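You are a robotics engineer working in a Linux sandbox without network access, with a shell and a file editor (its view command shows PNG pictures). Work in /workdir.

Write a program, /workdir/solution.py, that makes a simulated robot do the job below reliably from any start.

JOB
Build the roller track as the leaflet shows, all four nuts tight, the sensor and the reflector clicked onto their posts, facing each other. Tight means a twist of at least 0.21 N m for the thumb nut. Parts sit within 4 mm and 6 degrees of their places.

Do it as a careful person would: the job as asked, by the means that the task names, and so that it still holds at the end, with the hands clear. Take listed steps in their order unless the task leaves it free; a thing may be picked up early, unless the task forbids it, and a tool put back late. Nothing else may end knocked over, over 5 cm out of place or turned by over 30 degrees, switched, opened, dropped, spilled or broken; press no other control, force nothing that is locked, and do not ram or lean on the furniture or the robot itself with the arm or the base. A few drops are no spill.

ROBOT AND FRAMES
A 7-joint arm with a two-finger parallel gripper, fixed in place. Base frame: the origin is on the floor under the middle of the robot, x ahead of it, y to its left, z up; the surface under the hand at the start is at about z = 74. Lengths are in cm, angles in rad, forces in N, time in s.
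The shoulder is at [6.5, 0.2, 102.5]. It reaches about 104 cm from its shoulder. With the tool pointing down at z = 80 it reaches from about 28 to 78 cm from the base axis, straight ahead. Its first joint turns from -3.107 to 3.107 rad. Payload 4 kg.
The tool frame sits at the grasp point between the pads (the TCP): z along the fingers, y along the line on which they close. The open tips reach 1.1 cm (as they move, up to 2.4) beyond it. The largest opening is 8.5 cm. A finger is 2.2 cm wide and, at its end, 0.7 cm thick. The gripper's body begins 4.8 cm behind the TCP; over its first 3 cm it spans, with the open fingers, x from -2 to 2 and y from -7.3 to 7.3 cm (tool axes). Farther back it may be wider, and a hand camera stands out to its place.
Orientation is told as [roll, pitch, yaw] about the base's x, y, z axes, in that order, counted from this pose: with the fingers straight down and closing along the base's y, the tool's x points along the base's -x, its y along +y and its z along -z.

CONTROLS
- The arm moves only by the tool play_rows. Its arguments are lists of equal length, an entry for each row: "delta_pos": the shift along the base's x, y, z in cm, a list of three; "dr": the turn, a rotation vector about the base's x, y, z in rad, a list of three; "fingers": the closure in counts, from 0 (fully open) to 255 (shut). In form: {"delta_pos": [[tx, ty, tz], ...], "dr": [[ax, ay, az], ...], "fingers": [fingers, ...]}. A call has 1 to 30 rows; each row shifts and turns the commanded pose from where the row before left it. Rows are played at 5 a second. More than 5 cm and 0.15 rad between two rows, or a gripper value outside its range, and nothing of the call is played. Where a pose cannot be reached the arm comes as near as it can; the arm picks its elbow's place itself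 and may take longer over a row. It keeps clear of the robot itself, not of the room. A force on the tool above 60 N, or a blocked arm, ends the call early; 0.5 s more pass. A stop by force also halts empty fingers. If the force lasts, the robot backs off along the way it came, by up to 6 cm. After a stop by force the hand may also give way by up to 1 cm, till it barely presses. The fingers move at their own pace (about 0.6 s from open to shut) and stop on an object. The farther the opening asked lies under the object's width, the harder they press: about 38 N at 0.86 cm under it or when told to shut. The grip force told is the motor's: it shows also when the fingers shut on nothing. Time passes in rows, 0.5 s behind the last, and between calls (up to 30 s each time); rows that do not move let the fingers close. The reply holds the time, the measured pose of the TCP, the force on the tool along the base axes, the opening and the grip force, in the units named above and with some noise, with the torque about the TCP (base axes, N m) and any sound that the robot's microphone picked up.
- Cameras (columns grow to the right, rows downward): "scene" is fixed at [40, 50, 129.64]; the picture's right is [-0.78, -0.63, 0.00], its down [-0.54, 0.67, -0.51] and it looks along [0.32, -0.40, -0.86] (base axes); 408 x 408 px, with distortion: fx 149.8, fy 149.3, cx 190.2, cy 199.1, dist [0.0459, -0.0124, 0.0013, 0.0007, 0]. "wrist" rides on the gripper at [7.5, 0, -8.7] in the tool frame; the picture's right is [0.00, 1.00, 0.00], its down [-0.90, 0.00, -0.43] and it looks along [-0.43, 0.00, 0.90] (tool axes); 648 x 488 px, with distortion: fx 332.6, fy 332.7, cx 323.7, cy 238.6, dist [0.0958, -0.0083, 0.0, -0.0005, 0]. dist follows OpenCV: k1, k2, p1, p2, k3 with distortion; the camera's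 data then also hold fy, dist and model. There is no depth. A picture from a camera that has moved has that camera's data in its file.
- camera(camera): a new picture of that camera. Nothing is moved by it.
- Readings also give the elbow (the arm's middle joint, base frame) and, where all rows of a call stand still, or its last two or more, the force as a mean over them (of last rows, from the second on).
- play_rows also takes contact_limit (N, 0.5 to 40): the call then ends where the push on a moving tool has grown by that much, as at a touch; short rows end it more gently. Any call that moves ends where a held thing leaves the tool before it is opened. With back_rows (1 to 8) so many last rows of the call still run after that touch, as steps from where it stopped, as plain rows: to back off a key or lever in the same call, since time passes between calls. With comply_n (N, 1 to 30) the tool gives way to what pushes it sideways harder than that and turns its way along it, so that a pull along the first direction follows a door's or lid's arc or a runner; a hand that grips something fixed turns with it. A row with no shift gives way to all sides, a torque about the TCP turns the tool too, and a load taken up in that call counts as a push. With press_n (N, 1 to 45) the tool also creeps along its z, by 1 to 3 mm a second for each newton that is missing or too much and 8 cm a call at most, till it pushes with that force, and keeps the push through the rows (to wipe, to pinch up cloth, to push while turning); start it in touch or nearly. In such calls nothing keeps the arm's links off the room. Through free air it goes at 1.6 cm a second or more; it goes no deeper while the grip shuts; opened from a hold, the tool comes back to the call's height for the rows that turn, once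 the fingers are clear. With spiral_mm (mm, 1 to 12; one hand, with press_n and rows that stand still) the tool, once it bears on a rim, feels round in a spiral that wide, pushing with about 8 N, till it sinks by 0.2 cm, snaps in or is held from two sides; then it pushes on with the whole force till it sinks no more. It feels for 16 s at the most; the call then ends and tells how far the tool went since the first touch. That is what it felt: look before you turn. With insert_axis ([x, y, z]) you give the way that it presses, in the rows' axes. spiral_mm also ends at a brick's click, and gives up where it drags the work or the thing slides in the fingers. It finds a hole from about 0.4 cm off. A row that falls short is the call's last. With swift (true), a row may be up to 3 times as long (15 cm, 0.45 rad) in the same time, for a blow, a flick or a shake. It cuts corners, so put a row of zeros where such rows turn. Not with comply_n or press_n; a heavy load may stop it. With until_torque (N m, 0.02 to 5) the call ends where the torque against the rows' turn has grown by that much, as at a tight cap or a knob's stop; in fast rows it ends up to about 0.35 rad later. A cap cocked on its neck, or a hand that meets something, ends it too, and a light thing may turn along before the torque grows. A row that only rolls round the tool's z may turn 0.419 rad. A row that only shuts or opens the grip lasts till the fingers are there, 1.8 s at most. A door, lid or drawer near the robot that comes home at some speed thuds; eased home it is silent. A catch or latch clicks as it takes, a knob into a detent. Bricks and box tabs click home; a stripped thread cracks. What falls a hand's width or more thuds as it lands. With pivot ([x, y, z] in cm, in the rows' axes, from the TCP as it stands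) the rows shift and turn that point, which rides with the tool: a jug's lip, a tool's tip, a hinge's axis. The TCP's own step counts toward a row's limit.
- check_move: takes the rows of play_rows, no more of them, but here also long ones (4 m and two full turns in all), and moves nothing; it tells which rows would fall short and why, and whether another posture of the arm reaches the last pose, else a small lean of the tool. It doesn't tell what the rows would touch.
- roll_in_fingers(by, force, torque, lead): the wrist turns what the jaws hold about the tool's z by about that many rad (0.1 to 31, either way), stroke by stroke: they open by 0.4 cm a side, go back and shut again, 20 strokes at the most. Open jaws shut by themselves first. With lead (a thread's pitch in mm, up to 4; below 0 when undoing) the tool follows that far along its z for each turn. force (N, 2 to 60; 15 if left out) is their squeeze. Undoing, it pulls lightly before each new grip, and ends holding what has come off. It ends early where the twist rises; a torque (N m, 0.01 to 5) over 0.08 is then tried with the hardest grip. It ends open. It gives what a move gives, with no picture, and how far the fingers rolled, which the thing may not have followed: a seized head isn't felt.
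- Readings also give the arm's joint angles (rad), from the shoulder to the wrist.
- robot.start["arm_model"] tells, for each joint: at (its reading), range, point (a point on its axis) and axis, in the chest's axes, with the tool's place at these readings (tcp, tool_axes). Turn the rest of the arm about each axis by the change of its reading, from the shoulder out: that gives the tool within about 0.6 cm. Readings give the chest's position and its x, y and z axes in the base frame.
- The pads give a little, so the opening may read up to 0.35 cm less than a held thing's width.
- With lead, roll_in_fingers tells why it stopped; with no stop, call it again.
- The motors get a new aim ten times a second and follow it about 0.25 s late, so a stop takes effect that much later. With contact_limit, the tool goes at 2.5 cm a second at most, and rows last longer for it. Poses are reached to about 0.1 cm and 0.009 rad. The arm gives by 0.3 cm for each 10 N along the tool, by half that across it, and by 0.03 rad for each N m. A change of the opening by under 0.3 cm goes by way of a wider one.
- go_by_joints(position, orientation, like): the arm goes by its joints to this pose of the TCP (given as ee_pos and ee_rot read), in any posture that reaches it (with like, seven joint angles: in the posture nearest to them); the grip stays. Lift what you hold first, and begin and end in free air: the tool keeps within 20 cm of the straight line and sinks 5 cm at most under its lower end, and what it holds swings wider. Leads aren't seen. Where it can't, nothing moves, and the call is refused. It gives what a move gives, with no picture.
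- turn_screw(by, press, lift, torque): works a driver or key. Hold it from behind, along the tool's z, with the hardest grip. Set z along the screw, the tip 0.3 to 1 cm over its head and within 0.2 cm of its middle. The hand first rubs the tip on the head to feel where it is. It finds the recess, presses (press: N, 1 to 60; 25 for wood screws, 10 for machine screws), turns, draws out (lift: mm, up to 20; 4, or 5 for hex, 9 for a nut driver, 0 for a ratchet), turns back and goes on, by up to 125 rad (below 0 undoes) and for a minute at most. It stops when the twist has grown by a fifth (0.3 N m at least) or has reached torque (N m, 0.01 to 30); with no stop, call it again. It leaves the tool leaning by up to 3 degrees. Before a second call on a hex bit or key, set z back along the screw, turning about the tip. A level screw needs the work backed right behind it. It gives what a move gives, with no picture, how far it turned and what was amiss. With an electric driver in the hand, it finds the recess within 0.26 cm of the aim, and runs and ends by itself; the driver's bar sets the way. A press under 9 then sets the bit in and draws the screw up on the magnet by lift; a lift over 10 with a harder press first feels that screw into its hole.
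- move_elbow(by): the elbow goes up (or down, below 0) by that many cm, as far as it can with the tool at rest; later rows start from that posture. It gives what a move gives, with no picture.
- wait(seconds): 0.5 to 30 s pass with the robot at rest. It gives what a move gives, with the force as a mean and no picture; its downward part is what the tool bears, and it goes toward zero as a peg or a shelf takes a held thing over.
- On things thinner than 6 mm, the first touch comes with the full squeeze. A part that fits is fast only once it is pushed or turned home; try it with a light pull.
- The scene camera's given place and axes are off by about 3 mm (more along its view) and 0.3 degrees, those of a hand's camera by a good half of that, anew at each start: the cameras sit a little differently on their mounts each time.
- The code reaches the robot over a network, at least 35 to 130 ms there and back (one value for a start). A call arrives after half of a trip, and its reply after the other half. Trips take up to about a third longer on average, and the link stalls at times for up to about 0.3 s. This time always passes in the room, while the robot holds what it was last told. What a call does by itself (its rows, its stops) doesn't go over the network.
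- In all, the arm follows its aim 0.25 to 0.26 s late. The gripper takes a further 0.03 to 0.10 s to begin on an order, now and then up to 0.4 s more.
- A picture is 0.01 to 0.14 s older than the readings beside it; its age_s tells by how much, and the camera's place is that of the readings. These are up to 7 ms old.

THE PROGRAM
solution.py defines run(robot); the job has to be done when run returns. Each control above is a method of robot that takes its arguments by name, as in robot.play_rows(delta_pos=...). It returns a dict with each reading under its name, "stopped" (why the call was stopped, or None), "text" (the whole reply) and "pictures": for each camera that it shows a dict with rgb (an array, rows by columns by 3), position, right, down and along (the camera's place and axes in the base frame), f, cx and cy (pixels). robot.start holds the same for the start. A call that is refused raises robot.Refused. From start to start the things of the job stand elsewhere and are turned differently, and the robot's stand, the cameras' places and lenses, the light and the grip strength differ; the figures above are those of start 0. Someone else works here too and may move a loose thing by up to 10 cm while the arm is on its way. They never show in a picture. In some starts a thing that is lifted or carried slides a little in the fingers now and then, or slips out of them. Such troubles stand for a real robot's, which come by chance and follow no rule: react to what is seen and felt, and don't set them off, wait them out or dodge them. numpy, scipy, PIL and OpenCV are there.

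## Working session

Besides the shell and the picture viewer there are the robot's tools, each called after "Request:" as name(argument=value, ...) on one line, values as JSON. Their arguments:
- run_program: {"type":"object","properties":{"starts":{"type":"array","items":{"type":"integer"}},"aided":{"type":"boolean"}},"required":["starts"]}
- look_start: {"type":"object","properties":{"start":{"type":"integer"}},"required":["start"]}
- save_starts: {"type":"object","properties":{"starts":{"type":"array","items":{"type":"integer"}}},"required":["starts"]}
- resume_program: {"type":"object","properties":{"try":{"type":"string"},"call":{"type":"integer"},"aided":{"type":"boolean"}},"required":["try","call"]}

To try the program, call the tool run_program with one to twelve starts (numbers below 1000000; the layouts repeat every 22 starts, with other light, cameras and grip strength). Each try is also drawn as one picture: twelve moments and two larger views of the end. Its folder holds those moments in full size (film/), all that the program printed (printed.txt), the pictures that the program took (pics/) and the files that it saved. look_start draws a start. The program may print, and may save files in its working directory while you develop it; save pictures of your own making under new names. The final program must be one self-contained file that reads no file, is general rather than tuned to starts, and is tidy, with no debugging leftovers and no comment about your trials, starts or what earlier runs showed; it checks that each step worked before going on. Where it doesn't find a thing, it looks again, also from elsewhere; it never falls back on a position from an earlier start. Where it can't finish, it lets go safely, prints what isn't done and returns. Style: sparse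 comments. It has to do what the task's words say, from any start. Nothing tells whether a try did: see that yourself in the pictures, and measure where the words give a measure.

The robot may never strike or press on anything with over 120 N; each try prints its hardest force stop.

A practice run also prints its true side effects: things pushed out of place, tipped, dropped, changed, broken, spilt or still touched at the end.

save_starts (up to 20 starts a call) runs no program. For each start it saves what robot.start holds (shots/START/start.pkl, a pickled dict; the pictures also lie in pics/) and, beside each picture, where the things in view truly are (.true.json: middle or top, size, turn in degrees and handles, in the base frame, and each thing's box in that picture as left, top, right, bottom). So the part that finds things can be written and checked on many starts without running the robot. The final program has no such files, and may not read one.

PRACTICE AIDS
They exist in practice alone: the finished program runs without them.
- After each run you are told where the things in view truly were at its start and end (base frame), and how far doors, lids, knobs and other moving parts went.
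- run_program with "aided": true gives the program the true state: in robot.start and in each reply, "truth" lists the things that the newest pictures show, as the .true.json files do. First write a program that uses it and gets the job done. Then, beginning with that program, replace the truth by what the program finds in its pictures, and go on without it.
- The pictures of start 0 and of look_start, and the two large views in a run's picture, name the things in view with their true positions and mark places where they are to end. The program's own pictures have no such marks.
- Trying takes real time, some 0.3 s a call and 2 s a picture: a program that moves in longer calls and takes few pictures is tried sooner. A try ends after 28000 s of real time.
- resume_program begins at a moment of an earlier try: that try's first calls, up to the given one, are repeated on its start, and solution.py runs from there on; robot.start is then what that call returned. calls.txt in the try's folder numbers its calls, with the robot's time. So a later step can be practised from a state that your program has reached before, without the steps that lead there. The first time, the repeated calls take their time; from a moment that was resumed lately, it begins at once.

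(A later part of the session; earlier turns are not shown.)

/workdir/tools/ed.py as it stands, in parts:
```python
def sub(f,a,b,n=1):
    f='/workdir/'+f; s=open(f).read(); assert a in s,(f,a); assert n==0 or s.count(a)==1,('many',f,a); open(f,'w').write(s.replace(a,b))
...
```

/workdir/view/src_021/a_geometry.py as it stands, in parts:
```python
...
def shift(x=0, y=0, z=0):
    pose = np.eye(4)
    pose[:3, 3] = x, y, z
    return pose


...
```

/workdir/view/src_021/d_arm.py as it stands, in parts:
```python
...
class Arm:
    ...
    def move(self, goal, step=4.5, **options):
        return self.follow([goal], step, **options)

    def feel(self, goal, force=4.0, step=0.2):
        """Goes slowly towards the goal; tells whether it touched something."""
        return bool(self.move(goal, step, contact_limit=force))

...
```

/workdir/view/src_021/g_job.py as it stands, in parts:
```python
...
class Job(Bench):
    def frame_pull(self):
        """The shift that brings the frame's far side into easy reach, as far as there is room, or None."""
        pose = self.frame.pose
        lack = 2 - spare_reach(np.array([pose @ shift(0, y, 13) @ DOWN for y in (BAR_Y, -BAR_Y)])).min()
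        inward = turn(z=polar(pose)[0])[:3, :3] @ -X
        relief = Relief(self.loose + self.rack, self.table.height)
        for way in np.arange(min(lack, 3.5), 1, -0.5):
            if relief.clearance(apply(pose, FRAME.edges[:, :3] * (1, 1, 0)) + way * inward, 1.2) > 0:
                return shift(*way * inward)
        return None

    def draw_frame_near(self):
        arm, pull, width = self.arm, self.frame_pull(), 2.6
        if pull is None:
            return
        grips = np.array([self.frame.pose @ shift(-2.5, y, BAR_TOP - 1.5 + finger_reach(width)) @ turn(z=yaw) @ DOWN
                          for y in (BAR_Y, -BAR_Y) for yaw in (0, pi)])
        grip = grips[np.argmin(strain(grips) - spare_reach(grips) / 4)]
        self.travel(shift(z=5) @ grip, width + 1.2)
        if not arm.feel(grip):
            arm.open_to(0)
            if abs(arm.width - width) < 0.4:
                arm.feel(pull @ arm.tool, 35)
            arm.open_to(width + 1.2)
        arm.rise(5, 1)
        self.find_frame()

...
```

```bash
cd /workdir && cat src/f_bench.py; cat tools/tail.py tools/drop.py tools/mk.py tools/t_drops.py
```

```text
# ---------------------------------------------------------------- finding and moving things

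class Bench:
    """What is known of the things on the bench, and the ways to look at them and to move them."""

    def __init__(self, robot):
        self.robot, self.arm = robot, Arm(robot)
        self.lens = Lens(inv(self.arm.tool) @ camera_pose(robot.start['pictures']['wrist']))
        self.table = Tabletop(74.0)
        self.frame, self.frame_in_doubt, self.built = None, False, []
        self.stand, self.rack, self.loose, self.snags = [], [], [], []
        self.held = self.grasp = self.home = None
        self.survey_variants = itertools.cycle(((0, 0), (0.25, 4), (-0.25, 8)))

    def fixed(self):
        if self.frame is None:
            return []
        return [self.frame] + self.stand + [Thing(place.shape, self.frame.pose @ place.pose) for place in self.built]

    def others(self, thing=None):
        return self.fixed() + [other for other in self.loose if other is not thing]

    def relief(self, without=None):
        return Relief(self.others(without) + self.rack + self.snags, self.table.height)

    def look(self):
        return Picture(self.robot.camera(camera='wrist')['pictures']['wrist'], self.lens, self.arm.width)

    def travel(self, goal, opening=None):
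        arm = self.arm
        points = list(hand_points(round(max(arm.width, opening or 0), 1)))
        if self.held:
            points.append(apply(self.held.pose, self.held.shape.edges[::5, :3]))
        if opening:
            arm.fingers = finger_counts(opening)
        for _ in range(2):
            way = route(arm.tool, goal, np.vstack(points), self.relief())
            stopped = arm.follow(way)
            self.check_hold()
            if stopped:
                raise Mishap(f'the arm was stopped on its way: {stopped}')
            if arm.has_reached(way[-1]):
                return arm.mind_elbow()
            arm.rise(15)
            arm.take_posture()
        raise Mishap('the arm falls short of its goal')

    def look_from(self, pose):
        self.travel(pose, 8.5)
        return self.look()

    # -- the scene as a whole

    def frame_views(self):
        azimuth, radius = polar(self.frame.pose)[:2]
        return [self.look_from(from_polar(azimuth, radius, self.table.height + 23.5, spin=spin) @ shift(2))
                for spin in (-2.3, -0.8, 0.8, 2.3)]

    def fit_frame(self, pictures, way, **options):
        return fit(FRAME, self.frame.pose, pictures, (way, way, 0, 0, 0, way / 30), self.others()[1:], **options)

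    def find_frame(self):
        """Finds the frame; the first time, also learns from it how the camera sits on the hand."""
        former = self.frame
        for height, azimuths in ((112, (0.5, 0, -0.5)), (112, (-0.9, -1.5)), (112, (0.9, 1.5)),
                                 (104, (1.2, 0.7, 0.25)), (104, (-0.25, -0.7, -1.2))):
            pictures = [self.look_from(from_polar(azimuth, 56, height, 0, -0.38)) for azimuth in azimuths]
            centre = from_polar(np.mean(azimuths), 56, height)[:3, 3]
            for found in detect(FRAME, 1, pictures, [], self.table, centre, 60):
                self.frame = Thing(FRAME, shift(z=self.table.height - found.place[2]) @ found.pose)
                error = (former is None) * np.array([0.15, 0.15, 0.15, 0.003, 0.003, 0.003])
                self.frame = self.fit_frame(pictures + self.frame_views(), 0.3, mount_spread=error)
                if self.frame.quality > 0.45:
                    self.lens.margin = 7
                    return
                self.frame = former
                if former is None:
                    self.lens.mount = np.eye(4)
        raise Mishap('the frame was not found')

    def measure_frame(self):
        """Measures the frame anew, and searches for it if it has gone. Returns the pictures."""
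        pictures = self.frame_views()
        found = self.fit_frame(pictures, 0.5)
        if found.quality > NO_FIT:
            self.frame = found
        else:
            self.find_frame()
            pictures = self.frame_views()
        self.frame_in_doubt = False
        return pictures

    def check_frame(self, picture):
        still, moved = self.fit_frame([picture], 0.05), self.fit_frame([picture], 0.5)
        if moved.quality > still.quality + 0.08 and norm(moved.pose - still.pose) > 0.2:
            self.measure_frame()

    def survey(self):
        """Looks over the whole bench and finds all parts that are not built in yet."""
        aside, lower = next(self.survey_variants)
        azimuth, asides = polar(self.frame.pose)[0] + aside, np.array((0.9, 0.3, -0.3, -0.9))
        views = [from_polar(azimuth + aside, 48, 110 - lower) for aside in asides]
        views += [from_polar(azimuth - aside, 65, 113 - lower, 0, -0.44) for aside in asides]
        self.take_stock([self.look_from(view) for view in views])

    def take_stock(self, pictures):
        table, centre, self.loose = self.table, self.frame.place, []
        self.stand = self.stand or detect_stand(pictures, self.fixed(), table, centre)
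        table.trace(pictures, self.fixed())
        for shape in (RAIL, STOP, STEEL, BRAKE, SENSOR, REFLECTOR, NUT):
            count = sum(place.shape is shape and place not in self.built for place in PLACES)
            if count:
                self.loose += detect(shape, count, pictures, self.others(), table, centre, 70)
        self.rack = self.rack or detect_rack(pictures, self.others(), table)
        table.note_bare(pictures, self.others())

    # -- single things

    def replace(self, thing, found):
        self.loose = [found if other is thing else other for other in self.loose if found or other is not thing]
        return found

    def inspect(self, thing, grasp):
        """Measures the thing from close by. If it has moved, notes where to and returns None."""
        shape, others = thing.shape, self.others(thing)
        picture = self.look_from(thing.pose @ grasp.pick @ shift(z=-11 - 0.5 * shape.corners[:, 0].max()))
        guesses = shape.guesses_at(thing.pose, self.table.height)
        found = refit(shape, [thing.pose] if shape in ROLLERS else guesses, [picture], others, slack=0.6)
        if shape in ROLLERS:
            found = check_height(found, picture, others, self.table.height)
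        if found.quality < 0.45:
            pictures = [self.look_from(view_over(thing.place, aside)) for aside in (7, -7)]
            nearby = detect(shape, 1, pictures, others, self.table, thing.place, 22)
            found = max([refit(shape, guesses, pictures, others)] + nearby, key=merit)
        if found.quality < GOOD_FIT or norm(found.place - thing.place) > 3:
            self.replace(thing, found if found.quality >= GOOD_FIT else None)
            return None
        if shape in OPTICS:
            thing = self.replace(thing, found)
            found = self.find_window(found, picture)
        return self.replace(thing, found)

    def find_window(self, thing, picture):
        """Tells the front of the sensor or reflector from its back."""
        views = np.array([thing.pose @ turn(z=yaw + aside) @ turn(y=lean) @ DOWN @ shift(z=-13)
                          for yaw in (pi / 2, -pi / 2) for aside in (0, 0.6, -0.6) for lean in (0.3, 0.1)])
        views = pulled_into_reach(views)
        for view in views[np.argsort(strain(views))]:
            side = facing(thing, picture)
            if side:
                pose = thing.pose @ turn(z=pi * (side < 0))
                return refit(thing.shape, [pose], [picture], self.others(thing), slack=0.3)
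            picture = self.look_from(view)
        raise Mishap(f'the front of the {thing.shape.name} cannot be seen')

    def pick(self, thing, grasp):
        arm, shape = self.arm, thing.shape
        tips = apply(thing.pose @ grasp.pick, tip_corners(grasp.opening))
        over = shift(z=thing.place[2] + shape.corners[:, 2].max() + 1.0 - tips[:, 2].min())
        self.travel(over @ thing.pose @ grasp.pick, grasp.opening)
        picture, others = self.look(), self.others(thing)
        found = fit(shape, thing.pose, [picture], 0.3 * shape.leeway(thing.pose), others)
        if shape in ROLLERS:
            found = check_height(found, picture, others, self.table.height)
        if found.quality > POOR_FIT:
            self.replace(thing, found)
        if found.quality <= POOR_FIT or norm(found.place - thing.place) > 0.8:
            raise Mishap(f'the {shape.name} is not where it was')
        thing = found
        goal = thing.pose @ grasp.pick
        arm.settle(pulled_into_reach((over @ goal)[None])[0], tolerance=0.12)
        if not arm.feel(goal, step=0.3):
            arm.settle(goal, tolerance=0.1)
        elif arm.tool[2, 3] - goal[2, 3] < 0.5:
            arm.open_to(grasp.width + 0.3)
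            arm.feel(goal)
        else:
            self.note_snag(grasp.opening)
            raise Mishap(f'something is in the way of the fingers at the {shape.name}')
        arm.open_to(0)
        if not -0.45 < arm.width - grasp.width < 0.7:
            if arm.width > grasp.width:
                self.note_snag(arm.width, 0.5)
            arm.open_to(grasp.opening)
            raise Mishap(f'the fingers missed the {shape.name}')
        miss = (inv(arm.tool) @ goal)[:3, 3]
        self.held, self.grasp, self.home = Thing(shape, shift(miss[0], 0, miss[2]) @ inv(grasp.hold)), grasp, thing
        self.replace(thing, None)
        arm.rise(3, 1.5)
        self.check_hold()

    def note_snag(self, opening, over=0.0):
        self.snags += [Thing(SNAG, shift(*tip + over * Z)) for tip in apply(self.arm.tool, tip_corners(opening))]

    def check_hold(self):
        if self.held and self.arm.width < self.grasp.width - 1:
            shape, self.held = self.held.shape, None
            self.loose.append(self.home)
            raise Mishap(f'the {shape.name} slipped out of the fingers')

    def gauge(self):
        """Measures how the part sits in the fingers. Returns the picture."""
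        picture, held = self.look(), self.held
        closing = abs(held.pose[1, :3])
        spread = np.r_[0.5 - 0.42 * closing, 0.01 + 0.06 * closing]
        found = fit(held.shape, picture.tool @ held.pose, [picture], spread)
        if found.quality > 0.3:
            pose = inv(picture.tool) @ found.pose
            moved, sight = pose[:3, 3] - held.place, held.place - self.lens.on_tool[:3, 3]
            depth = sight * (moved @ sight) / (sight @ sight)
            if held.shape in SMALL_PARTS and norm(moved - depth) < 0.18 and norm(depth) < 0.55:
                pose[:3, 3] -= depth  # the grip tells a small part's distance better than the picture
            self.held = Thing(held.shape, pose, found.quality)
        return picture

    def holding_at(self, pose, lift=0.0):
        """The tool pose that holds the part this far over that pose."""
        pose = shift(z=lift) @ pose
        return leaned_into_reach(pose @ inv(self.held.pose), pose[:3, 3])

    def release(self):
        self.held = None
        self.arm.open_to(self.grasp.width + RELEASE)

    def let_go(self):
        self.release()
        self.arm.rise(4, 1)

    def put_down(self, pose):
        shape = self.held.shape
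        self.travel(self.holding_at(pose, 2.5))
        self.gauge()
        self.arm.move(self.holding_at(pose, 1.2))
        self.arm.feel(self.holding_at(pose, -0.8), 3)
        self.loose.append(Thing(shape, pose))
        self.let_go()

    def resting_poses(self, thing, goal):
        """Free poses on the bench within easy reach, the handiest first."""
        shape, relief = thing.shape, self.relief(thing)
        bare = self.table.bare
        spots = bare[(bare[:, :2] % 2 == 0).all(axis=1) & (norm(bare - self.frame.place, axis=1) < 58)]
        radii = norm(spots[:, :2] - SHOULDER[:2], axis=1)
        rest = -shape.corners[:, 2].min()
        turns = np.arange(-6, 6) * pi / 6 if shape is not NUT else [0]
        spots, turns = np.repeat(spots[(radii > 36) & (radii < 68)], len(turns), axis=0), np.array(turns)
        turns = np.resize(turns, len(spots))
        yaws = turns + np.arctan2(spots[:, 1], spots[:, 0] - SHOULDER[0]) + heading(goal[:2, 0]) - polar(goal)[0]
        poses = posed(spots + rest * Z, Rotation.from_rotvec(np.outer(yaws, Z)))
        half = shape.corners.max(axis=0) + (1.5, 1.5, 0)
        outline = spread_over(poses, filled(half * [(1, 1, 0), (1, -1, 0), (-1, -1, 0), (-1, 1, 0)], 9) - rest * Z)
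        free = relief.clearance(outline, 2.0) > 0
        free[free] = KDTree(bare).query(outline[free])[0].max(axis=1) < 0.8
        order = np.argsort(norm(spots - thing.place, axis=1) + 6 * abs(turns))
        chosen = []
        for pose in poses[order[free[order]]]:
            if all(norm(pose[:3, 3] - other[:3, 3]) > 5 or pose[:3, 0] @ other[:3, 0] < 0.8 for other in chosen):
                chosen.append(pose)
                yield pose

    def plan(self, thing, goals):
        return best_mounting(thing, goals, self.relief(thing))

    def restage(self, thing, goals):
        """Lays the thing down where it can be gripped for mounting."""
        relief = self.relief(thing)
        options = grasps(thing, False, relief)
        for pose in itertools.islice(self.resting_poses(thing, goals[0]), 40 if options else 0):
            first = best_transfer(options, alike(thing.shape, pose), relief)
            if first and best_mounting(Thing(thing.shape, pose), goals, relief):
                self.pick(thing, first[1])
                return self.put_down(first[2])
        self.snags = []
        raise Mishap(f'no way was found to grip the {thing.shape.name}')

    def choose(self, shape, goals):
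        """The handiest loose thing of this shape, with a grasp that fits it."""
        choices = []
        for thing in self.loose:
            if thing.shape is shape:
                cost, grasp, _ = self.plan(thing, goals) or (None, None, None)
                if grasp is None:
                    grasp = (grasps(thing, False, self.relief(thing)) + [Grasp(20, DOWN, DOWN, 0, 0)])[0]
                    cost = 20 + grasp.cost
                choices.append((cost, thing, grasp))
        if not choices:
            raise Mishap(f'no {shape.name} is in sight')
        return min(choices, key=lambda choice: choice[0])[1:]

    def fetch(self, place):
        """Takes up a part for this place. Returns its pose there, in frame axes."""
        goals = seatings(place.shape, self.frame.pose @ place.pose)
        for _ in range(4):
            thing = self.inspect(*self.choose(place.shape, goals))
            plan = thing and self.plan(thing, goals)
            if plan:
                self.pick(thing, plan[1])
                return inv(self.frame.pose) @ plan[2]
            if thing:
                self.restage(thing, goals)
        raise Mishap(f'no {place.shape.name} could be gripped for mounting')



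# ---- debug tail (development only)
import pickle, time, sys, traceback, os
_LOG = open('log.txt', 'w'); _state = {'t': 0, 'truth': None, 'n': 0, 'pics': []}
def _log(*a): print('%7.1f' % _state['t'], *a, file=_LOG, flush=True)
_r = lambda v, k=2: np.round(v, k).tolist()
class _Robot:
    def __init__(s, r): s._r = r; s.start = r.start; s.Refused = r.Refused; s.n = 0; _state['truth'] = r.start.get('truth')
    def __getattr__(s, name):
        f = getattr(s._r, name)
        def g(**k):
            s.n += 1
            try: o = f(**k)
            except s.Refused as e: _log('  REFUSED', name, e); raise
            _state['t'] = o.get('time', _state['t'])
            if name == 'camera':
                _state['truth'] = o.get('truth'); _state['data'] = o['pictures']['wrist']
            else:
                opts = {a: b for a, b in k.items() if a not in ('delta_pos', 'dr', 'fingers', 'position', 'orientation', 'like')}
                extra = {a: b for a, b in o.items() if a not in ('stopped', 'text', 'time', 'ee_pos', 'ee_rot', 'force', 'moment', 'grip_width', 'finger_force', 'joint angles', 'elbow', 'chest position', 'chest axes', 'pictures', 'truth', 'mean force') and not a.startswith(('stopped in', 'joints allow')) and 'joints allow' not in a}
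                d = _r(np.sum(k['delta_pos'], axis=0)) + [len(k['delta_pos'])] if 'delta_pos' in k else ''
                _log('   .%d' % s.n, name[:9], d, opts or '', o['ee_pos'], 'F', o['force'], 'Mz', o['moment'][2], 'w', o['grip_width'], 'j3/7', o['joint angles'][2], o['joint angles'][6], (o['stopped'] or '').replace('the force on the tool changed by as much as was asked; the commanded pose now lies on the row\'s line, as far along as the tool got', 'TOUCH')[:250], extra or '')
            return o
        return g
def _true(shape, place):
    T = [t for t in _state['truth'] or [] if t['name'] == {'frame': 'track frame', 'roller rack': 'roller rest'}.get(shape.name, shape.name)]
    if not T: return ''
    t = min(T, key=lambda t: norm(np.array(t['centre']) - place)); c = np.array(t['centre'], float)
    if shape is SENSOR: c = c + apply(turn(z=np.radians(t['yaw'])), np.array([0, -.33, 0]))
    if shape is FRAME: c[2] = 74
    return 'err %s yaw %s tilt %s' % (_r(place - c), t['yaw'], t['tilt'])
_fit = fit
def fit(shape, pose, pictures, spread, others=(), mount_spread=(0,) * 6):
    t = _fit(shape, pose, pictures, spread, others, mount_spread)
    who = sys._getframe(1).f_code.co_name
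    if who == 'fit_frame': who = sys._getframe(2).f_code.co_name
    if who not in ('refit', '<genexpr>'):
        _log('  fit', who, shape.name, 'pic', [p.number for p in pictures], 'q %.2f' % t.quality, _r(t.place), 'moved', _r(apply(inv(pose), t.place)), _r(rotation_vector(inv(pose) @ t.pose), 3), _true(shape, t.place))
    if len(pictures) <= 7 and who not in ('refit', '<genexpr>'):
        pickle.dump(dict(who=who, shape=shape.name, pose=pose, found=t.pose, spread=spread, pics=[p.number for p in pictures], others=[(o.shape.name, o.pose) for o in others], mount=pictures[0].lens.mount, t=_state['t']), _FITS); _FITS.flush()
    return t
_FITS = open('fits.pkl', 'wb'); _PICS = open('pics.pkl', 'wb')
_look = Bench.look
def _look2(self):
    p = _look(self); p.number = _state['n']; _state['n'] += 1
    d = dict(_state['data']); d['rgb'] = cv2.imencode('.jpg', np.ascontiguousarray(d['rgb'][..., ::-1]), [cv2.IMWRITE_JPEG_QUALITY, 97, cv2.IMWRITE_JPEG_SAMPLING_FACTOR, cv2.IMWRITE_JPEG_SAMPLING_FACTOR_444])[1]
    pickle.dump(dict(data=d, width=self.arm.width, truth=_state['truth'], t=_state['t'], lens=dict(self.lens.__dict__), known=[(o.shape.name, o.pose) for o in self.others()]), _PICS); _PICS.flush()
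    _log('  pic', p.number); return p
Bench.look = _look2
def _trace(cls, name, show):
    f = getattr(cls, name)
    def g(self, *a, **k):
        try: o = f(self, *a, **k)
        except Mishap as e:
            if not hasattr(e, 'seen'): e.seen = 1; _log('!!', name, e)
            raise
        if show: _log('>', name, show(self, o, *a, **k))
        return o
    setattr(cls, name, g)
_th = lambda t: '%s q%.2f %s yaw %.0f %s' % (t.shape.name, t.quality, _r(t.place), np.degrees(heading(t.pose[:3, 0])), _true(t.shape, t.place))
_trace(Bench, 'survey', lambda s, o, *a: ''.join('\n          ' + _th(t) for t in s.stand + s.rack + s.loose))
_trace(Bench, 'find_frame', lambda s, o: _th(s.frame) + str((_r(s.lens.mount[:3, 3]), _r(rotation_vector(s.lens.mount), 3))))
_trace(Bench, 'inspect', lambda s, o, *a: _th(o) if o else 'q0.00 MOVED')
_trace(Bench, 'pick', lambda s, o, t, g: 'cost %.1f opening %.1f hold %s %s' % (g.cost, g.opening, _r(s.held.place), _r(polar(t.pose @ g.pick)[1:])))
_trace(Bench, 'put_down', lambda s, o, p: _r(p[:3, 3]))
_trace(Bench, 'travel', None)
for _n in ('lay_in', 'click_on', 'start_nut'): _trace(Job, _n, lambda s, o, p, g: '%s gap %s %s' % (o, s.held and round(s.gap(g), 2), s.arm.sounds))
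def _nut(s):
    if not _state['truth']: return ''
    T = [t for t in s.robot._r.camera(camera='wrist')['truth'] if t['name'] == 'thumb nut']
    return [(t['yaw'], t['centre'][2]) for t in T if norm(np.array(t['centre']) - s.arm.tool[:3, 3]) < 4]
_trace(Job, 'mount', lambda s, o, p: '======== ' + p.name)
_run = run
def run(robot):
    try: _run(_Robot(robot))
    except Exception: _log(traceback.format_exc()); print(traceback.format_exc()[-700:])


# ---- practice only: opens the fingers once in each part's first carry, to exercise the recovery
_D = {'job': None, 'left': None, 'done': set(), 'place': None, 'before': None, 'rng': None}
_ONLY = None
def _scene(job):
    r = job.robot._r; T = {}
    for c in ('scene', 'wrist'):
        for t in r.camera(camera=c).get('truth') or []: T[(t['name'], tuple(t['centre']))] = t
    return T
_play0 = Arm.play
def _play(self, poses, **options):
    job = _D['job']
    if job is None or not job.held: _D['left'] = None; return _play0(self, poses, **options)
    if _D['left'] is None and _D['place'] not in _D['done'] and (_ONLY is None or job.held.shape in _ONLY):
        _D['done'].add(_D['place']); _D['left'] = int(_D['rng'].uniform(0.5, 4.2) / 0.2); _D['T'] = _D['left'] * .2
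    if _D['left'] is None or options: return _play0(self, poses, **options)
    if _D['left'] >= len(poses) + 3:
        _D['left'] -= len(poses) + 3; return _play0(self, poses, **options)
    k = min(_D['left'], 22); _D['left'] = None
    poses = np.concatenate([poses, np.repeat(poses[-1:], 12, axis=0)])[:k + 8]
    path = np.concatenate([[self.tool], poses])
    turns = Rotation.from_matrix(path[1:, :3, :3] @ path[:-1, :3, :3].transpose(0, 2, 1)).as_rotvec()
    fingers = [finger_counts(self.width + .8) if k <= i < k + 3 else 255 for i in range(len(poses))]
    self.note(self.robot.play_rows(delta_pos=np.diff(path[:, :3, 3], axis=0).tolist(), dr=turns.tolist(), fingers=fingers))
    job.robot._r.wait(seconds=2)
    after = _scene(job); new = [t for key, t in after.items() if not any(n == key[0] and norm(np.subtract(c, key[1])) < .35 for n, c in _D['seen'])]
    _log('DROP', _D['place'], 'T %.1f' % _D['T'], 'from', _r(job.home.place, 1), 'hand', _r(poses[k][:3, 3], 1),
         [(t['name'], t['centre'], t['yaw'], t['tilt'], 'F', _r(apply(inv(job.frame.pose), np.array(t['centre'])), 1)) for t in new if t['name'] == job.held.shape.name])
    return 'dropped'
Arm.play = _play
_pick0 = Bench.pick
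def _pick(self, thing, grasp):
    if _D['place'] not in _D['done']: _D['seen'] = list(_scene(self))
    return _pick0(self, thing, grasp)
Bench.pick = _pick
_complete0 = Job.complete
def _complete(self, place):
    _D['job'], _D['place'] = self, place.name
    if _D['rng'] is None: _D['rng'] = np.random.default_rng(int(abs(self.robot.start['pictures']['wrist']['rgb'].sum())))
    if place.shape is NUT and PLACES[7 + (int(place.name[-1]) > 2)] not in self.built or place.name in _D.setdefault('failed', []): return
    try: _complete0(self, place)
    except Impasse as e:
        _log('FAILED', place.name); _D['failed'].append(place.name)
        with contextlib.suppress(Mishap): self.make_safe()
        if len(_D['failed']) > 3: raise
Job.complete = _complete
Job.screw_down = lambda self, place, home: self.release()
_seen0 = Job.seen_at
Job.seen_at = lambda self, place, pictures: place.shape is NUT or _seen0(self, place, pictures)
Job.review = lambda self: None
import sys,glob
s=''.join(open(f).read() for f in sorted(glob.glob('/workdir/src/*.py')))
if 'clean' not in sys.argv: s+=open('/workdir/tools/tail.py').read()
for a in sys.argv[1:]:
    if a.endswith('.py'): s+=open(a).read()
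compile(s,'solution.py','exec'); open('/workdir/solution.py','w').write(s); print(len(s.splitlines()),'lines')
import re,glob,sys
rows=[]
for f in sorted(glob.glob(f'/workdir/runs/{sys.argv[1]}/log.txt')):
    for l in open(f):
        if ' DROP ' in l:
            m=re.match(r'\s*(\S+) DROP (.*) T (\S+) from (\[.*?\]) hand (\[.*?\]) (.*)',l)
            new=eval(m[6]); rows.append((m[2].split()[0],float(m[3]),f.split('/')[-2][9:],m[2][-1],eval(m[5])[2],[(n[5],n[3]) for n in new]))
for r in sorted(rows): print(r[0][:4]+r[3],'s'+r[2],'T',r[1],'z%.0f'%r[4],*['%.0f,%.0f,%.1f t%d'%(*p,t) for p,t in r[5]])
```

```bash
cd /workdir && python tools/t_drops.py "021*" | paste - - - | cut -c1-200; ls runs | tail -12; grep -n -m1 -B12 -A14 "35}" runs/021_start13/log.txt | cut -c1-220
```

```text
endp s19 T 0.6 z83 1,-18,2.7 t0	endp s9 T 1.0 z83	endp s2 T 2.0 z90 0,-22,2.7 t0
endp s6 T 2.2 z90 -4,-16,2.7 t0	endp s16 T 2.4 z90 -2,-16,2.7 t0	endp s0 T 2.8 z90 -33,-15,-71.3 t0
endp s5 T 3.2 z90 5,-17,3.7 t90	endp s13 T 3.8 z87 10,-14,6.5 t26	nut1 s2 T 2.0 z87 -42,-19,0.9 t0
nut1 s13 T 2.2 z87 -35,-6,0.9 t0	nut2 s16 T 2.2 z87 -18,-9,0.9 t0	nut2 s6 T 2.2 z87 -45,-10,0.9 t0 -21,-9,0.9 t0
nut4 s0 T 2.4 z87 -25,15,0.9 t180	nut1 s5 T 2.4 z87 -93,-33,-73.1 t0 -28,11,0.9 t0	nut1 s6 T 2.4 z87 -33,3,0.9 t0
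nut2 s5 T 2.8 z88 -25,44,1.4 t90	nut2 s19 T 3.0 z87 10,27,1.4 t90	nut1 s9 T 3.0 z88 -14,9,9.0 t90
nut1 s19 T 3.2 z87 -23,10,0.9 t180	nut2 s2 T 3.2 z87 -21,-6,0.9 t0	nut2 s13 T 3.4 z88 -8,9,8.7 t2
nut1 s16 T 3.4 z87 -32,-10,0.9 t180	nut3 s0 T 3.6 z88 -93,8,-73.1 t180	nut2 s9 T 3.6 z88 12,6,6.5 t131 2,16,0.9 t0
rail1 s16 T 0.6 z80	rail1 s13 T 1.0 z80	rail1 s5 T 2.0 z88 -20,-11,1.1 t0 -25,-6,1.1 t0
rail2 s16 T 2.2 z88 -32,-9,1.1 t0	rail1 s0 T 2.4 z88 -26,1,1.2 t90	rail1 s19 T 2.4 z88 -27,-1,1.1 t0
rail2 s5 T 2.4 z88 28,-5,1.7 t90	rail2 s0 T 3.0 z88 -28,-5,1.1 t0 -33,10,1.1 t0	rail2 s13 T 3.0 z80 -21,0,1.2 t90
rail1 s9 T 3.2 z88 -8,1,7.1 t0	rail2 s19 T 3.6 z88 -23,1,4.9 t96	rail1 s6 T 3.6 z88 -29,4,1.2 t90
rail1 s2 T 3.8 z88 -19,2,5.2 t75	reflr s5 T 0.6 z82	reflr s2 T 0.8 z81
reflr s9 T 1.0 z81	reflr s6 T 1.2 z84	reflr s13 T 1.6 z88 -29,-19,2.1 t0
roll4 s6 T 0.4 z80	roll5 s9 T 0.4 z80	roll5 s19 T 0.6 z81
roll2 s5 T 0.6 z81	roll3 s9 T 0.6 z80	roll6 s9 T 0.8 z80
roll4 s5 T 1.0 z81	roll1 s16 T 1.4 z87	roll2 s6 T 1.4 z87
roll5 s0 T 1.6 z87	roll3 s19 T 1.6 z88 32,20,1.3 t36	roll3 s2 T 1.8 z87 18,-12,2.1 t8
roll2 s9 T 1.8 z87	roll2 s16 T 2.0 z87 27,-14,3.1 t15	roll4 s0 T 2.2 z87 22,4,2.3 t89
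roll6 s13 T 2.2 z82 33,22,1.3 t1	roll3 s5 T 2.2 z87 34,6,2.4 t15	roll5 s6 T 2.2 z87 34,-11,2.9 t122
roll1 s9 T 2.2 z87 26,-10,3.0 t20	roll2 s0 T 2.4 z87 25,3,2.8 t27	roll3 s16 T 2.4 z87 23,0,2.3 t59
roll4 s9 T 2.4 z84 27,-5,3.1 t43	roll1 s0 T 2.6 z87 11,16,1.3 t0	roll3 s13 T 2.6 z87 26,7,2.5 t27
roll1 s2 T 2.6 z87 17,-12,1.3 t36	roll3 s0 T 3.0 z88 19,-22,-72.7 t64	roll2 s13 T 3.0 z87 24,1,2.3 t15
roll5 s13 T 3.0 z87 28,-7,2.3 t58	roll4 s16 T 3.0 z87 12,15,4.4 t139	roll2 s19 T 3.0 z87 10,-6,3.4 t75
roll1 s13 T 3.2 z87 5,6,2.7 t140	roll1 s19 T 3.6 z87 4,1,3.3 t90	roll4 s19 T 3.6 z84 1,0,4.8 t120 10,-6,3.5 t75
roll2 s2 T 3.6 z87 18,2,2.4 t13	roll5 s2 T 3.6 z87 20,-0,1.2 t166	roll5 s5 T 3.6 z87 19,-1,3.2 t34
roll1 s6 T 3.6 z87 4,1,2.3 t16	roll4 s2 T 4.0 z87 5,-1,4.0 t24	roll1 s5 T 4.0 z87 -4,2,1.2 t60
roll3 s6 T 4.0 z87 6,1,4.1 t107	sensr s13 T 1.2 z85 -31,-14,1.5 t90	sensr s5 T 1.4 z81 -20,8,1.4 t72
sensr s9 T 1.6 z89 -36,2,2.1 t0	sensr s2 T 2.2 z82 -38,-22,1.5 t90	sensr s6 T 3.4 z89 -21,1,1.5 t90
020_start74
020_start76
020_start79
020_start87
021_start0
021_start13
021_start16
021_start19
021_start2
021_start5
021_start6
021_start9
43-          steel roller q0.66 [55.17, -32.04, 76.4] yaw 81 err [-0.03, -0.04, 0.0] yaw -99.0 tilt 0
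44-          steel roller q0.59 [84.59, -39.08, 75.25] yaw 101 err [-0.11, 0.02, 0.05] yaw 101.0 tilt 0
45-          brake roller q0.73 [60.59, -32.93, 76.4] yaw 81 err [-0.11, -0.03, 0.0] yaw -99.0 tilt 0
46-          light sensor q0.70 [55.48, 35.21, 76.11] yaw 49 err [0.03, -0.07, 0.01] yaw 49.0 tilt 0
47-          reflector q0.80 [48.12, 30.77, 76.11] yaw -118 err [-0.08, 0.07, 0.01] yaw -119.0 tilt 0
48-          thumb nut q0.71 [63.78, 55.17, 74.87] yaw 0 err [-0.02, -0.03, -0.03] yaw -77.0 tilt 0
49-          thumb nut q0.70 [49.82, 8.01, 74.87] yaw 0 err [-0.08, 0.01, -0.03] yaw 130.0 tilt 0
50-          thumb nut q0.69 [63.32, 41.88, 74.87] yaw 0 err [-0.08, -0.02, -0.03] yaw -163.0 tilt 0
51-          thumb nut q0.63 [54.36, 43.41, 74.88] yaw 0 err [-0.04, 0.01, -0.02] yaw 37.0 tilt 0
52-  129.8    .32 play_rows [15.63, -47.21, -27.73, 19]  [60.41, 4.96, 85.56] F [-0.2, -0.6, -0.3] Mz 0.02 w 3.85 j3/7 0.159 1.546  
53-  135.8    .33 play_rows [0.35, -0.39, -5.32, 27] {'contact_limit': 4.0} [60.77, 4.55, 79.84] F [0.2, 0.0, -0.5] Mz -0.01 w 3.85 j3/7 0.138 1.559  
54-  136.7    .34 play_rows [0.0, 0.0, 0.0, 1]  [60.82, 4.55, 79.85] F [1.6, 0.6, 1.0] Mz -0.02 w 2.61 j3/7 0.138 1.559  
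55:  140.9    .35 play_rows [-3.5, -0.1, 0.0, 18] {'contact_limit': 35} [58.12, 4.36, 79.89] F [14.2, 1.3, 0.0] Mz 0.61 w 2.61 j3/7 0.122 1.576  
56-  142.3    .36 play_rows [0.0, 0.0, 0.0, 1]  [58.1, 4.36, 79.89] F [0.2, 0.3, 0.0] Mz -0.01 w 3.78 j3/7 0.12 1.576  
57-  144.0    .37 play_rows [0.0, 0.0, 5.0, 6]  [57.29, 4.39, 84.83] F [0.1, 0.4, 0.5] Mz 0.02 w 3.78 j3/7 0.124 1.548  
58-  148.4    .38 play_rows [-2.15, 22.46, 27.17, 19]  [55.19, 26.7, 111.86] F [-0.9, 0.1, 0.0] Mz -0.01 w 8.53 j3/7 0.36 0.127  
59-  148.4   pic 15
60-  151.6    .40 play_rows [6.81, -26.7, 0.14, 12]  [62.16, 0.43, 112.08] F [-0.7, 0.1, -0.3] Mz 0.0 w 8.53 j3/7 0.548 0.166  
61-  151.6   pic 16
62-  155.0    .42 play_rows [-7.02, -27.28, -0.08, 13]  [54.76, -27.5, 111.82] F [-1.0, -0.4, 0.4] Mz 0.02 w 8.53 j3/7 0.717 0.267  
63-  155.0   pic 17
64-  189.2    .44 play_rows [10.94, 27.75, -14.32, 26]  [65.69, 0.68, 97.72] F [0.6, -0.5, 0.3] Mz 0.03 w 8.53 j3/7 0.974 -1.901  
65-  191.1    .45 move_elbo  {'by': 20} [65.73, 0.72, 97.73] F [0.2, 0.0, 0.6] Mz -0.03 w 8.53 j3/7 0.417 -2.117  {'out of reach, approached as far as the arm can': 'row 1'}
66-  191.1   pic 18
67-  195.7    .47 play_rows [2.69, -0.34, -0.23, 19]  [68.55, 0.3, 97.49] F [0.0, 0.9, -0.3] Mz -0.03 w 8.53 j3/7 0.106 -0.74  
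68-  195.7   pic 19
69-  200.3    .49 play_rows [-0.21, 2.95, 0.01, 19]  [68.21, 3.11, 97.39] F [0.4, -0.5, -0.6] Mz -0.01 w 8.53 j3/7 -0.209 0.707  
```

```bash
cd /workdir && grep -H "slipped out" runs/01[4-9]*/log.txt runs/020*/log.txt | cut -c1-140; cat tools/ed.py; cat tools/t_end.py | head -40
```

```text
runs/015_start21/log.txt: 1471.5 !! travel the light sensor slipped out of the fingers
runs/017_start0/log.txt:  139.4 !! pick the steel roller slipped out of the fingers
runs/017_start10/log.txt:  409.3 !! travel the guide rail slipped out of the fingers
runs/019_start20/log.txt:  418.9 !! travel the guide rail slipped out of the fingers
runs/020_start71/log.txt: 1272.3 !! travel the thumb nut slipped out of the fingers
runs/020_start72/log.txt: 1253.1 !! travel the thumb nut slipped out of the fingers
runs/020_start73/log.txt:  364.5 !! pick the end stop slipped out of the fingers
runs/020_start73/log.txt: 1038.1 !! travel the thumb nut slipped out of the fingers
runs/020_start76/log.txt: 1574.0 !! travel the light sensor slipped out of the fingers
def sub(f,a,b,n=1):
    f='/workdir/'+f; s=open(f).read(); assert a in s,(f,a); assert n==0 or s.count(a)==1,('many',f,a); open(f,'w').write(s.replace(a,b))
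def cut(f,a,b,new):
    "replace from a up to (not including) b"
    f='/workdir/'+f; s=open(f).read(); i=s.index(a); j=s.index(b,i+1) if b else len(s); open(f,'w').write(s[:i]+new+s[j:])
# worst offsets from the places, from the truth of the last pictures (aided runs)
from runlib import *
for d in sorted(sum((glob.glob('/workdir/runs/'+a) for a in sys.argv[1].split(',')),[])):
    P=stream(d+'/pics.pkl'); T={}
    A=[t for r in P[-4:] for t in r['truth']]; F=tthing([t for t in A if t['name']=='track frame'][-1]); o=[]
    Ff=[f for f in stream(d+'/fits.pkl') if f['shape']=='frame'][-1]['found']; F.pose[:3,:3]=Ff[:3,:3]
    for pl in PLACES:
        home=F.pose@pl.pose; C=[tthing(t) for t in A if t['name']==pl.shape.name]
        t=min(C,key=lambda t:norm(t.place-home[:3,3])); e=apply(inv(F.pose),t.place)-pl.pose[:3,3]
        a=np.degrees(wrap((heading(t.pose[:,0])-heading(home[:,0]))*pl.shape.symmetry)/pl.shape.symmetry)*(pl.shape is not NUT)
        o.append((norm(e),abs(a),pl.name,e.round(2)))
    w=sorted(o,key=lambda x:-x[0])[:3]; print(os.path.basename(d),' '.join('%s %.2f %s'%(x[2],x[0],x[3]) for x in w),'| max turn %.1f'%max(x[1] for x in o))
```

```bash
cd /workdir/tools && python - <<'E'
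from ed import *
sub('src/g_job.py','''            if abs(arm.width - width) < 0.4:
                arm.feel(pull @ arm.tool, 35)
''','''            aim = pull @ arm.tool
            if abs(arm.width - width) < 0.4 and not arm.feel(aim, 35):
                arm.move(shift(*(arm.tool - aim)[:3, 3]) @ arm.tool)  # takes back what the loaded arm lags behind
''')
sub('src/g_job.py','''        for way in np.arange(min(lack, 3.5), 1, -0.5):''','''        for way in np.arange(min(lack + 0.5, 4.2), 1.5, -0.5):''')
E
cd /workdir && python tools/mk.py && python - <<'E'
import pickle,sys
sys.path.insert(0,'/workdir/tools')
E
sed -n 1,40p tools/t_room.py; cat tools/summ.py
```

```text
1518 lines
# reach margin at the mounting pose, for the plan chosen
from t_mover import *
def room_(pose,lift):
    w,l,m=wrists((shift(z=lift)@pose)[None]); return float((m-norm(w[:,:2],axis=1))[0])
for n in eval(sys.argv[1]):
    if n not in LAY: continue
    J=Fake(LAY[n]); o=""; p=J.frame_pull()
    if p is not None: J.frame=Thing(FRAME,p@J.frame.pose)
    for place in PLACES:
        goals=seatings(place.shape,J.frame.pose@place.pose)
        try: t,_=J.choose(place.shape,goals)
        except Mishap: J.built.append(place); continue
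        p=J.plan(t,goals); tag=''
        if not p:
            J.log=[]
            try:
                J.restage(t,goals); u=Thing(t.shape,J.log[-1][1]); J.replace(t,u); t=u; p=J.plan(t,goals); tag='R'
            except Mishap: o+=' [%s NONE]'%place.name
        if p:
            r=room_(p[2]@p[1].hold,place.entry+.6)
            if r<3.5 or p[0]>4 or tag: o+=' [%s%s room %.1f cost %.1f lean %.2f]'%(place.name,tag,r,p[0],np.arccos(-p[1].hold[2,2]))
        J.replace(t,None); J.built.append(place)
    print(n,o,flush=True)
import sys,re,glob,os
for d in sorted(sum((glob.glob('/workdir/runs/'+a) for a in sys.argv[1:] if a[0]!='-'),[])):
    L=open(d+'/log.txt').read().splitlines(); print('##',os.path.basename(d)); cur=[]
    for l in L:
        m=re.match(r'\s*([\d.]+)\s+fit (\S+) (.*?) pic .*? q ([\d.]+) (\[.*?\]) moved (\[.*?\]) (\[.*?\])(?: err (\[.*?\]))?',l)
        if m:
            t,who,sh,q,p,mv,rot,err=m.groups(); mv=max(map(abs,eval(mv)))
            cur.append({'pick':'p','gauge':'g','align':'a','check_frame':'f','<genexpr>':'f','seen_at':'s','measure_frame':'F'}.get(who,who)+q[1:]+('(m%.1f)'%mv if mv>.3 else ''))
        elif '> inspect' in l: cur.append('i'+re.search(r' q([\d.]+)',l)[1][1:])
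        elif '> pick' in l: cur.append('c'+re.search(r'cost ([\d.]+)',l)[1])
        elif 'spiral_mm' in l:
            w=re.search(r"first touch': (\[.*?\])",l); cur.append('SP'+(w[1].replace(' ','') if w else '')+('' if 'it sank' in l else '?')+('snap' if 'snap' in l else ''))
        elif 'roll_in_f' in l: cur.append('R%.0f'%float(re.search(r"rolled': ([-\d.]+)",l)[1])+('T' if 'twist' in l else '')+('!'+l[l.find('j3/7')+20:][:70] if re.search('nothing|crack',l) else ''))
        elif '> bears_twist' in l: cur.append('TIGHT' if 'True' in l else 'ut?')
        elif 'TOUCH' in l and cur and re.match(r'a\.|t$',cur[-1]): cur.append('t')
        elif re.search('> (lay_in|click_on|start_nut)',l): cur.append(' '.join(l.split()[3:]).replace('gap ','').replace('None','').replace('True','ok').replace('snap','').strip())
        elif '> put_down' in l: cur.append('PUT')
        elif '> survey' in l: cur.append('SURVEY')
        elif '!!' in l or 'REFUSED' in l or 'Error' in l: cur.append('\n    '+l.strip()[:110]+'\n     ')
        elif '========' in l:
            s=' '.join(cur)
            if '-q' not in sys.argv or re.search(r'!|False|Error|t t|i\.00|F\.|(R\d+T? ){6}',s): print('%5s %-9s'%(l.split()[0].split('.')[0],l.split('======== ')[1]),s)
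            cur=[]
        if 'heard' in l and 'snap' not in l: cur.append('HEARD '+re.search(r"heard': '(.*?)'",l)[1])
    if cur: print('  rest',' '.join(cur))
```

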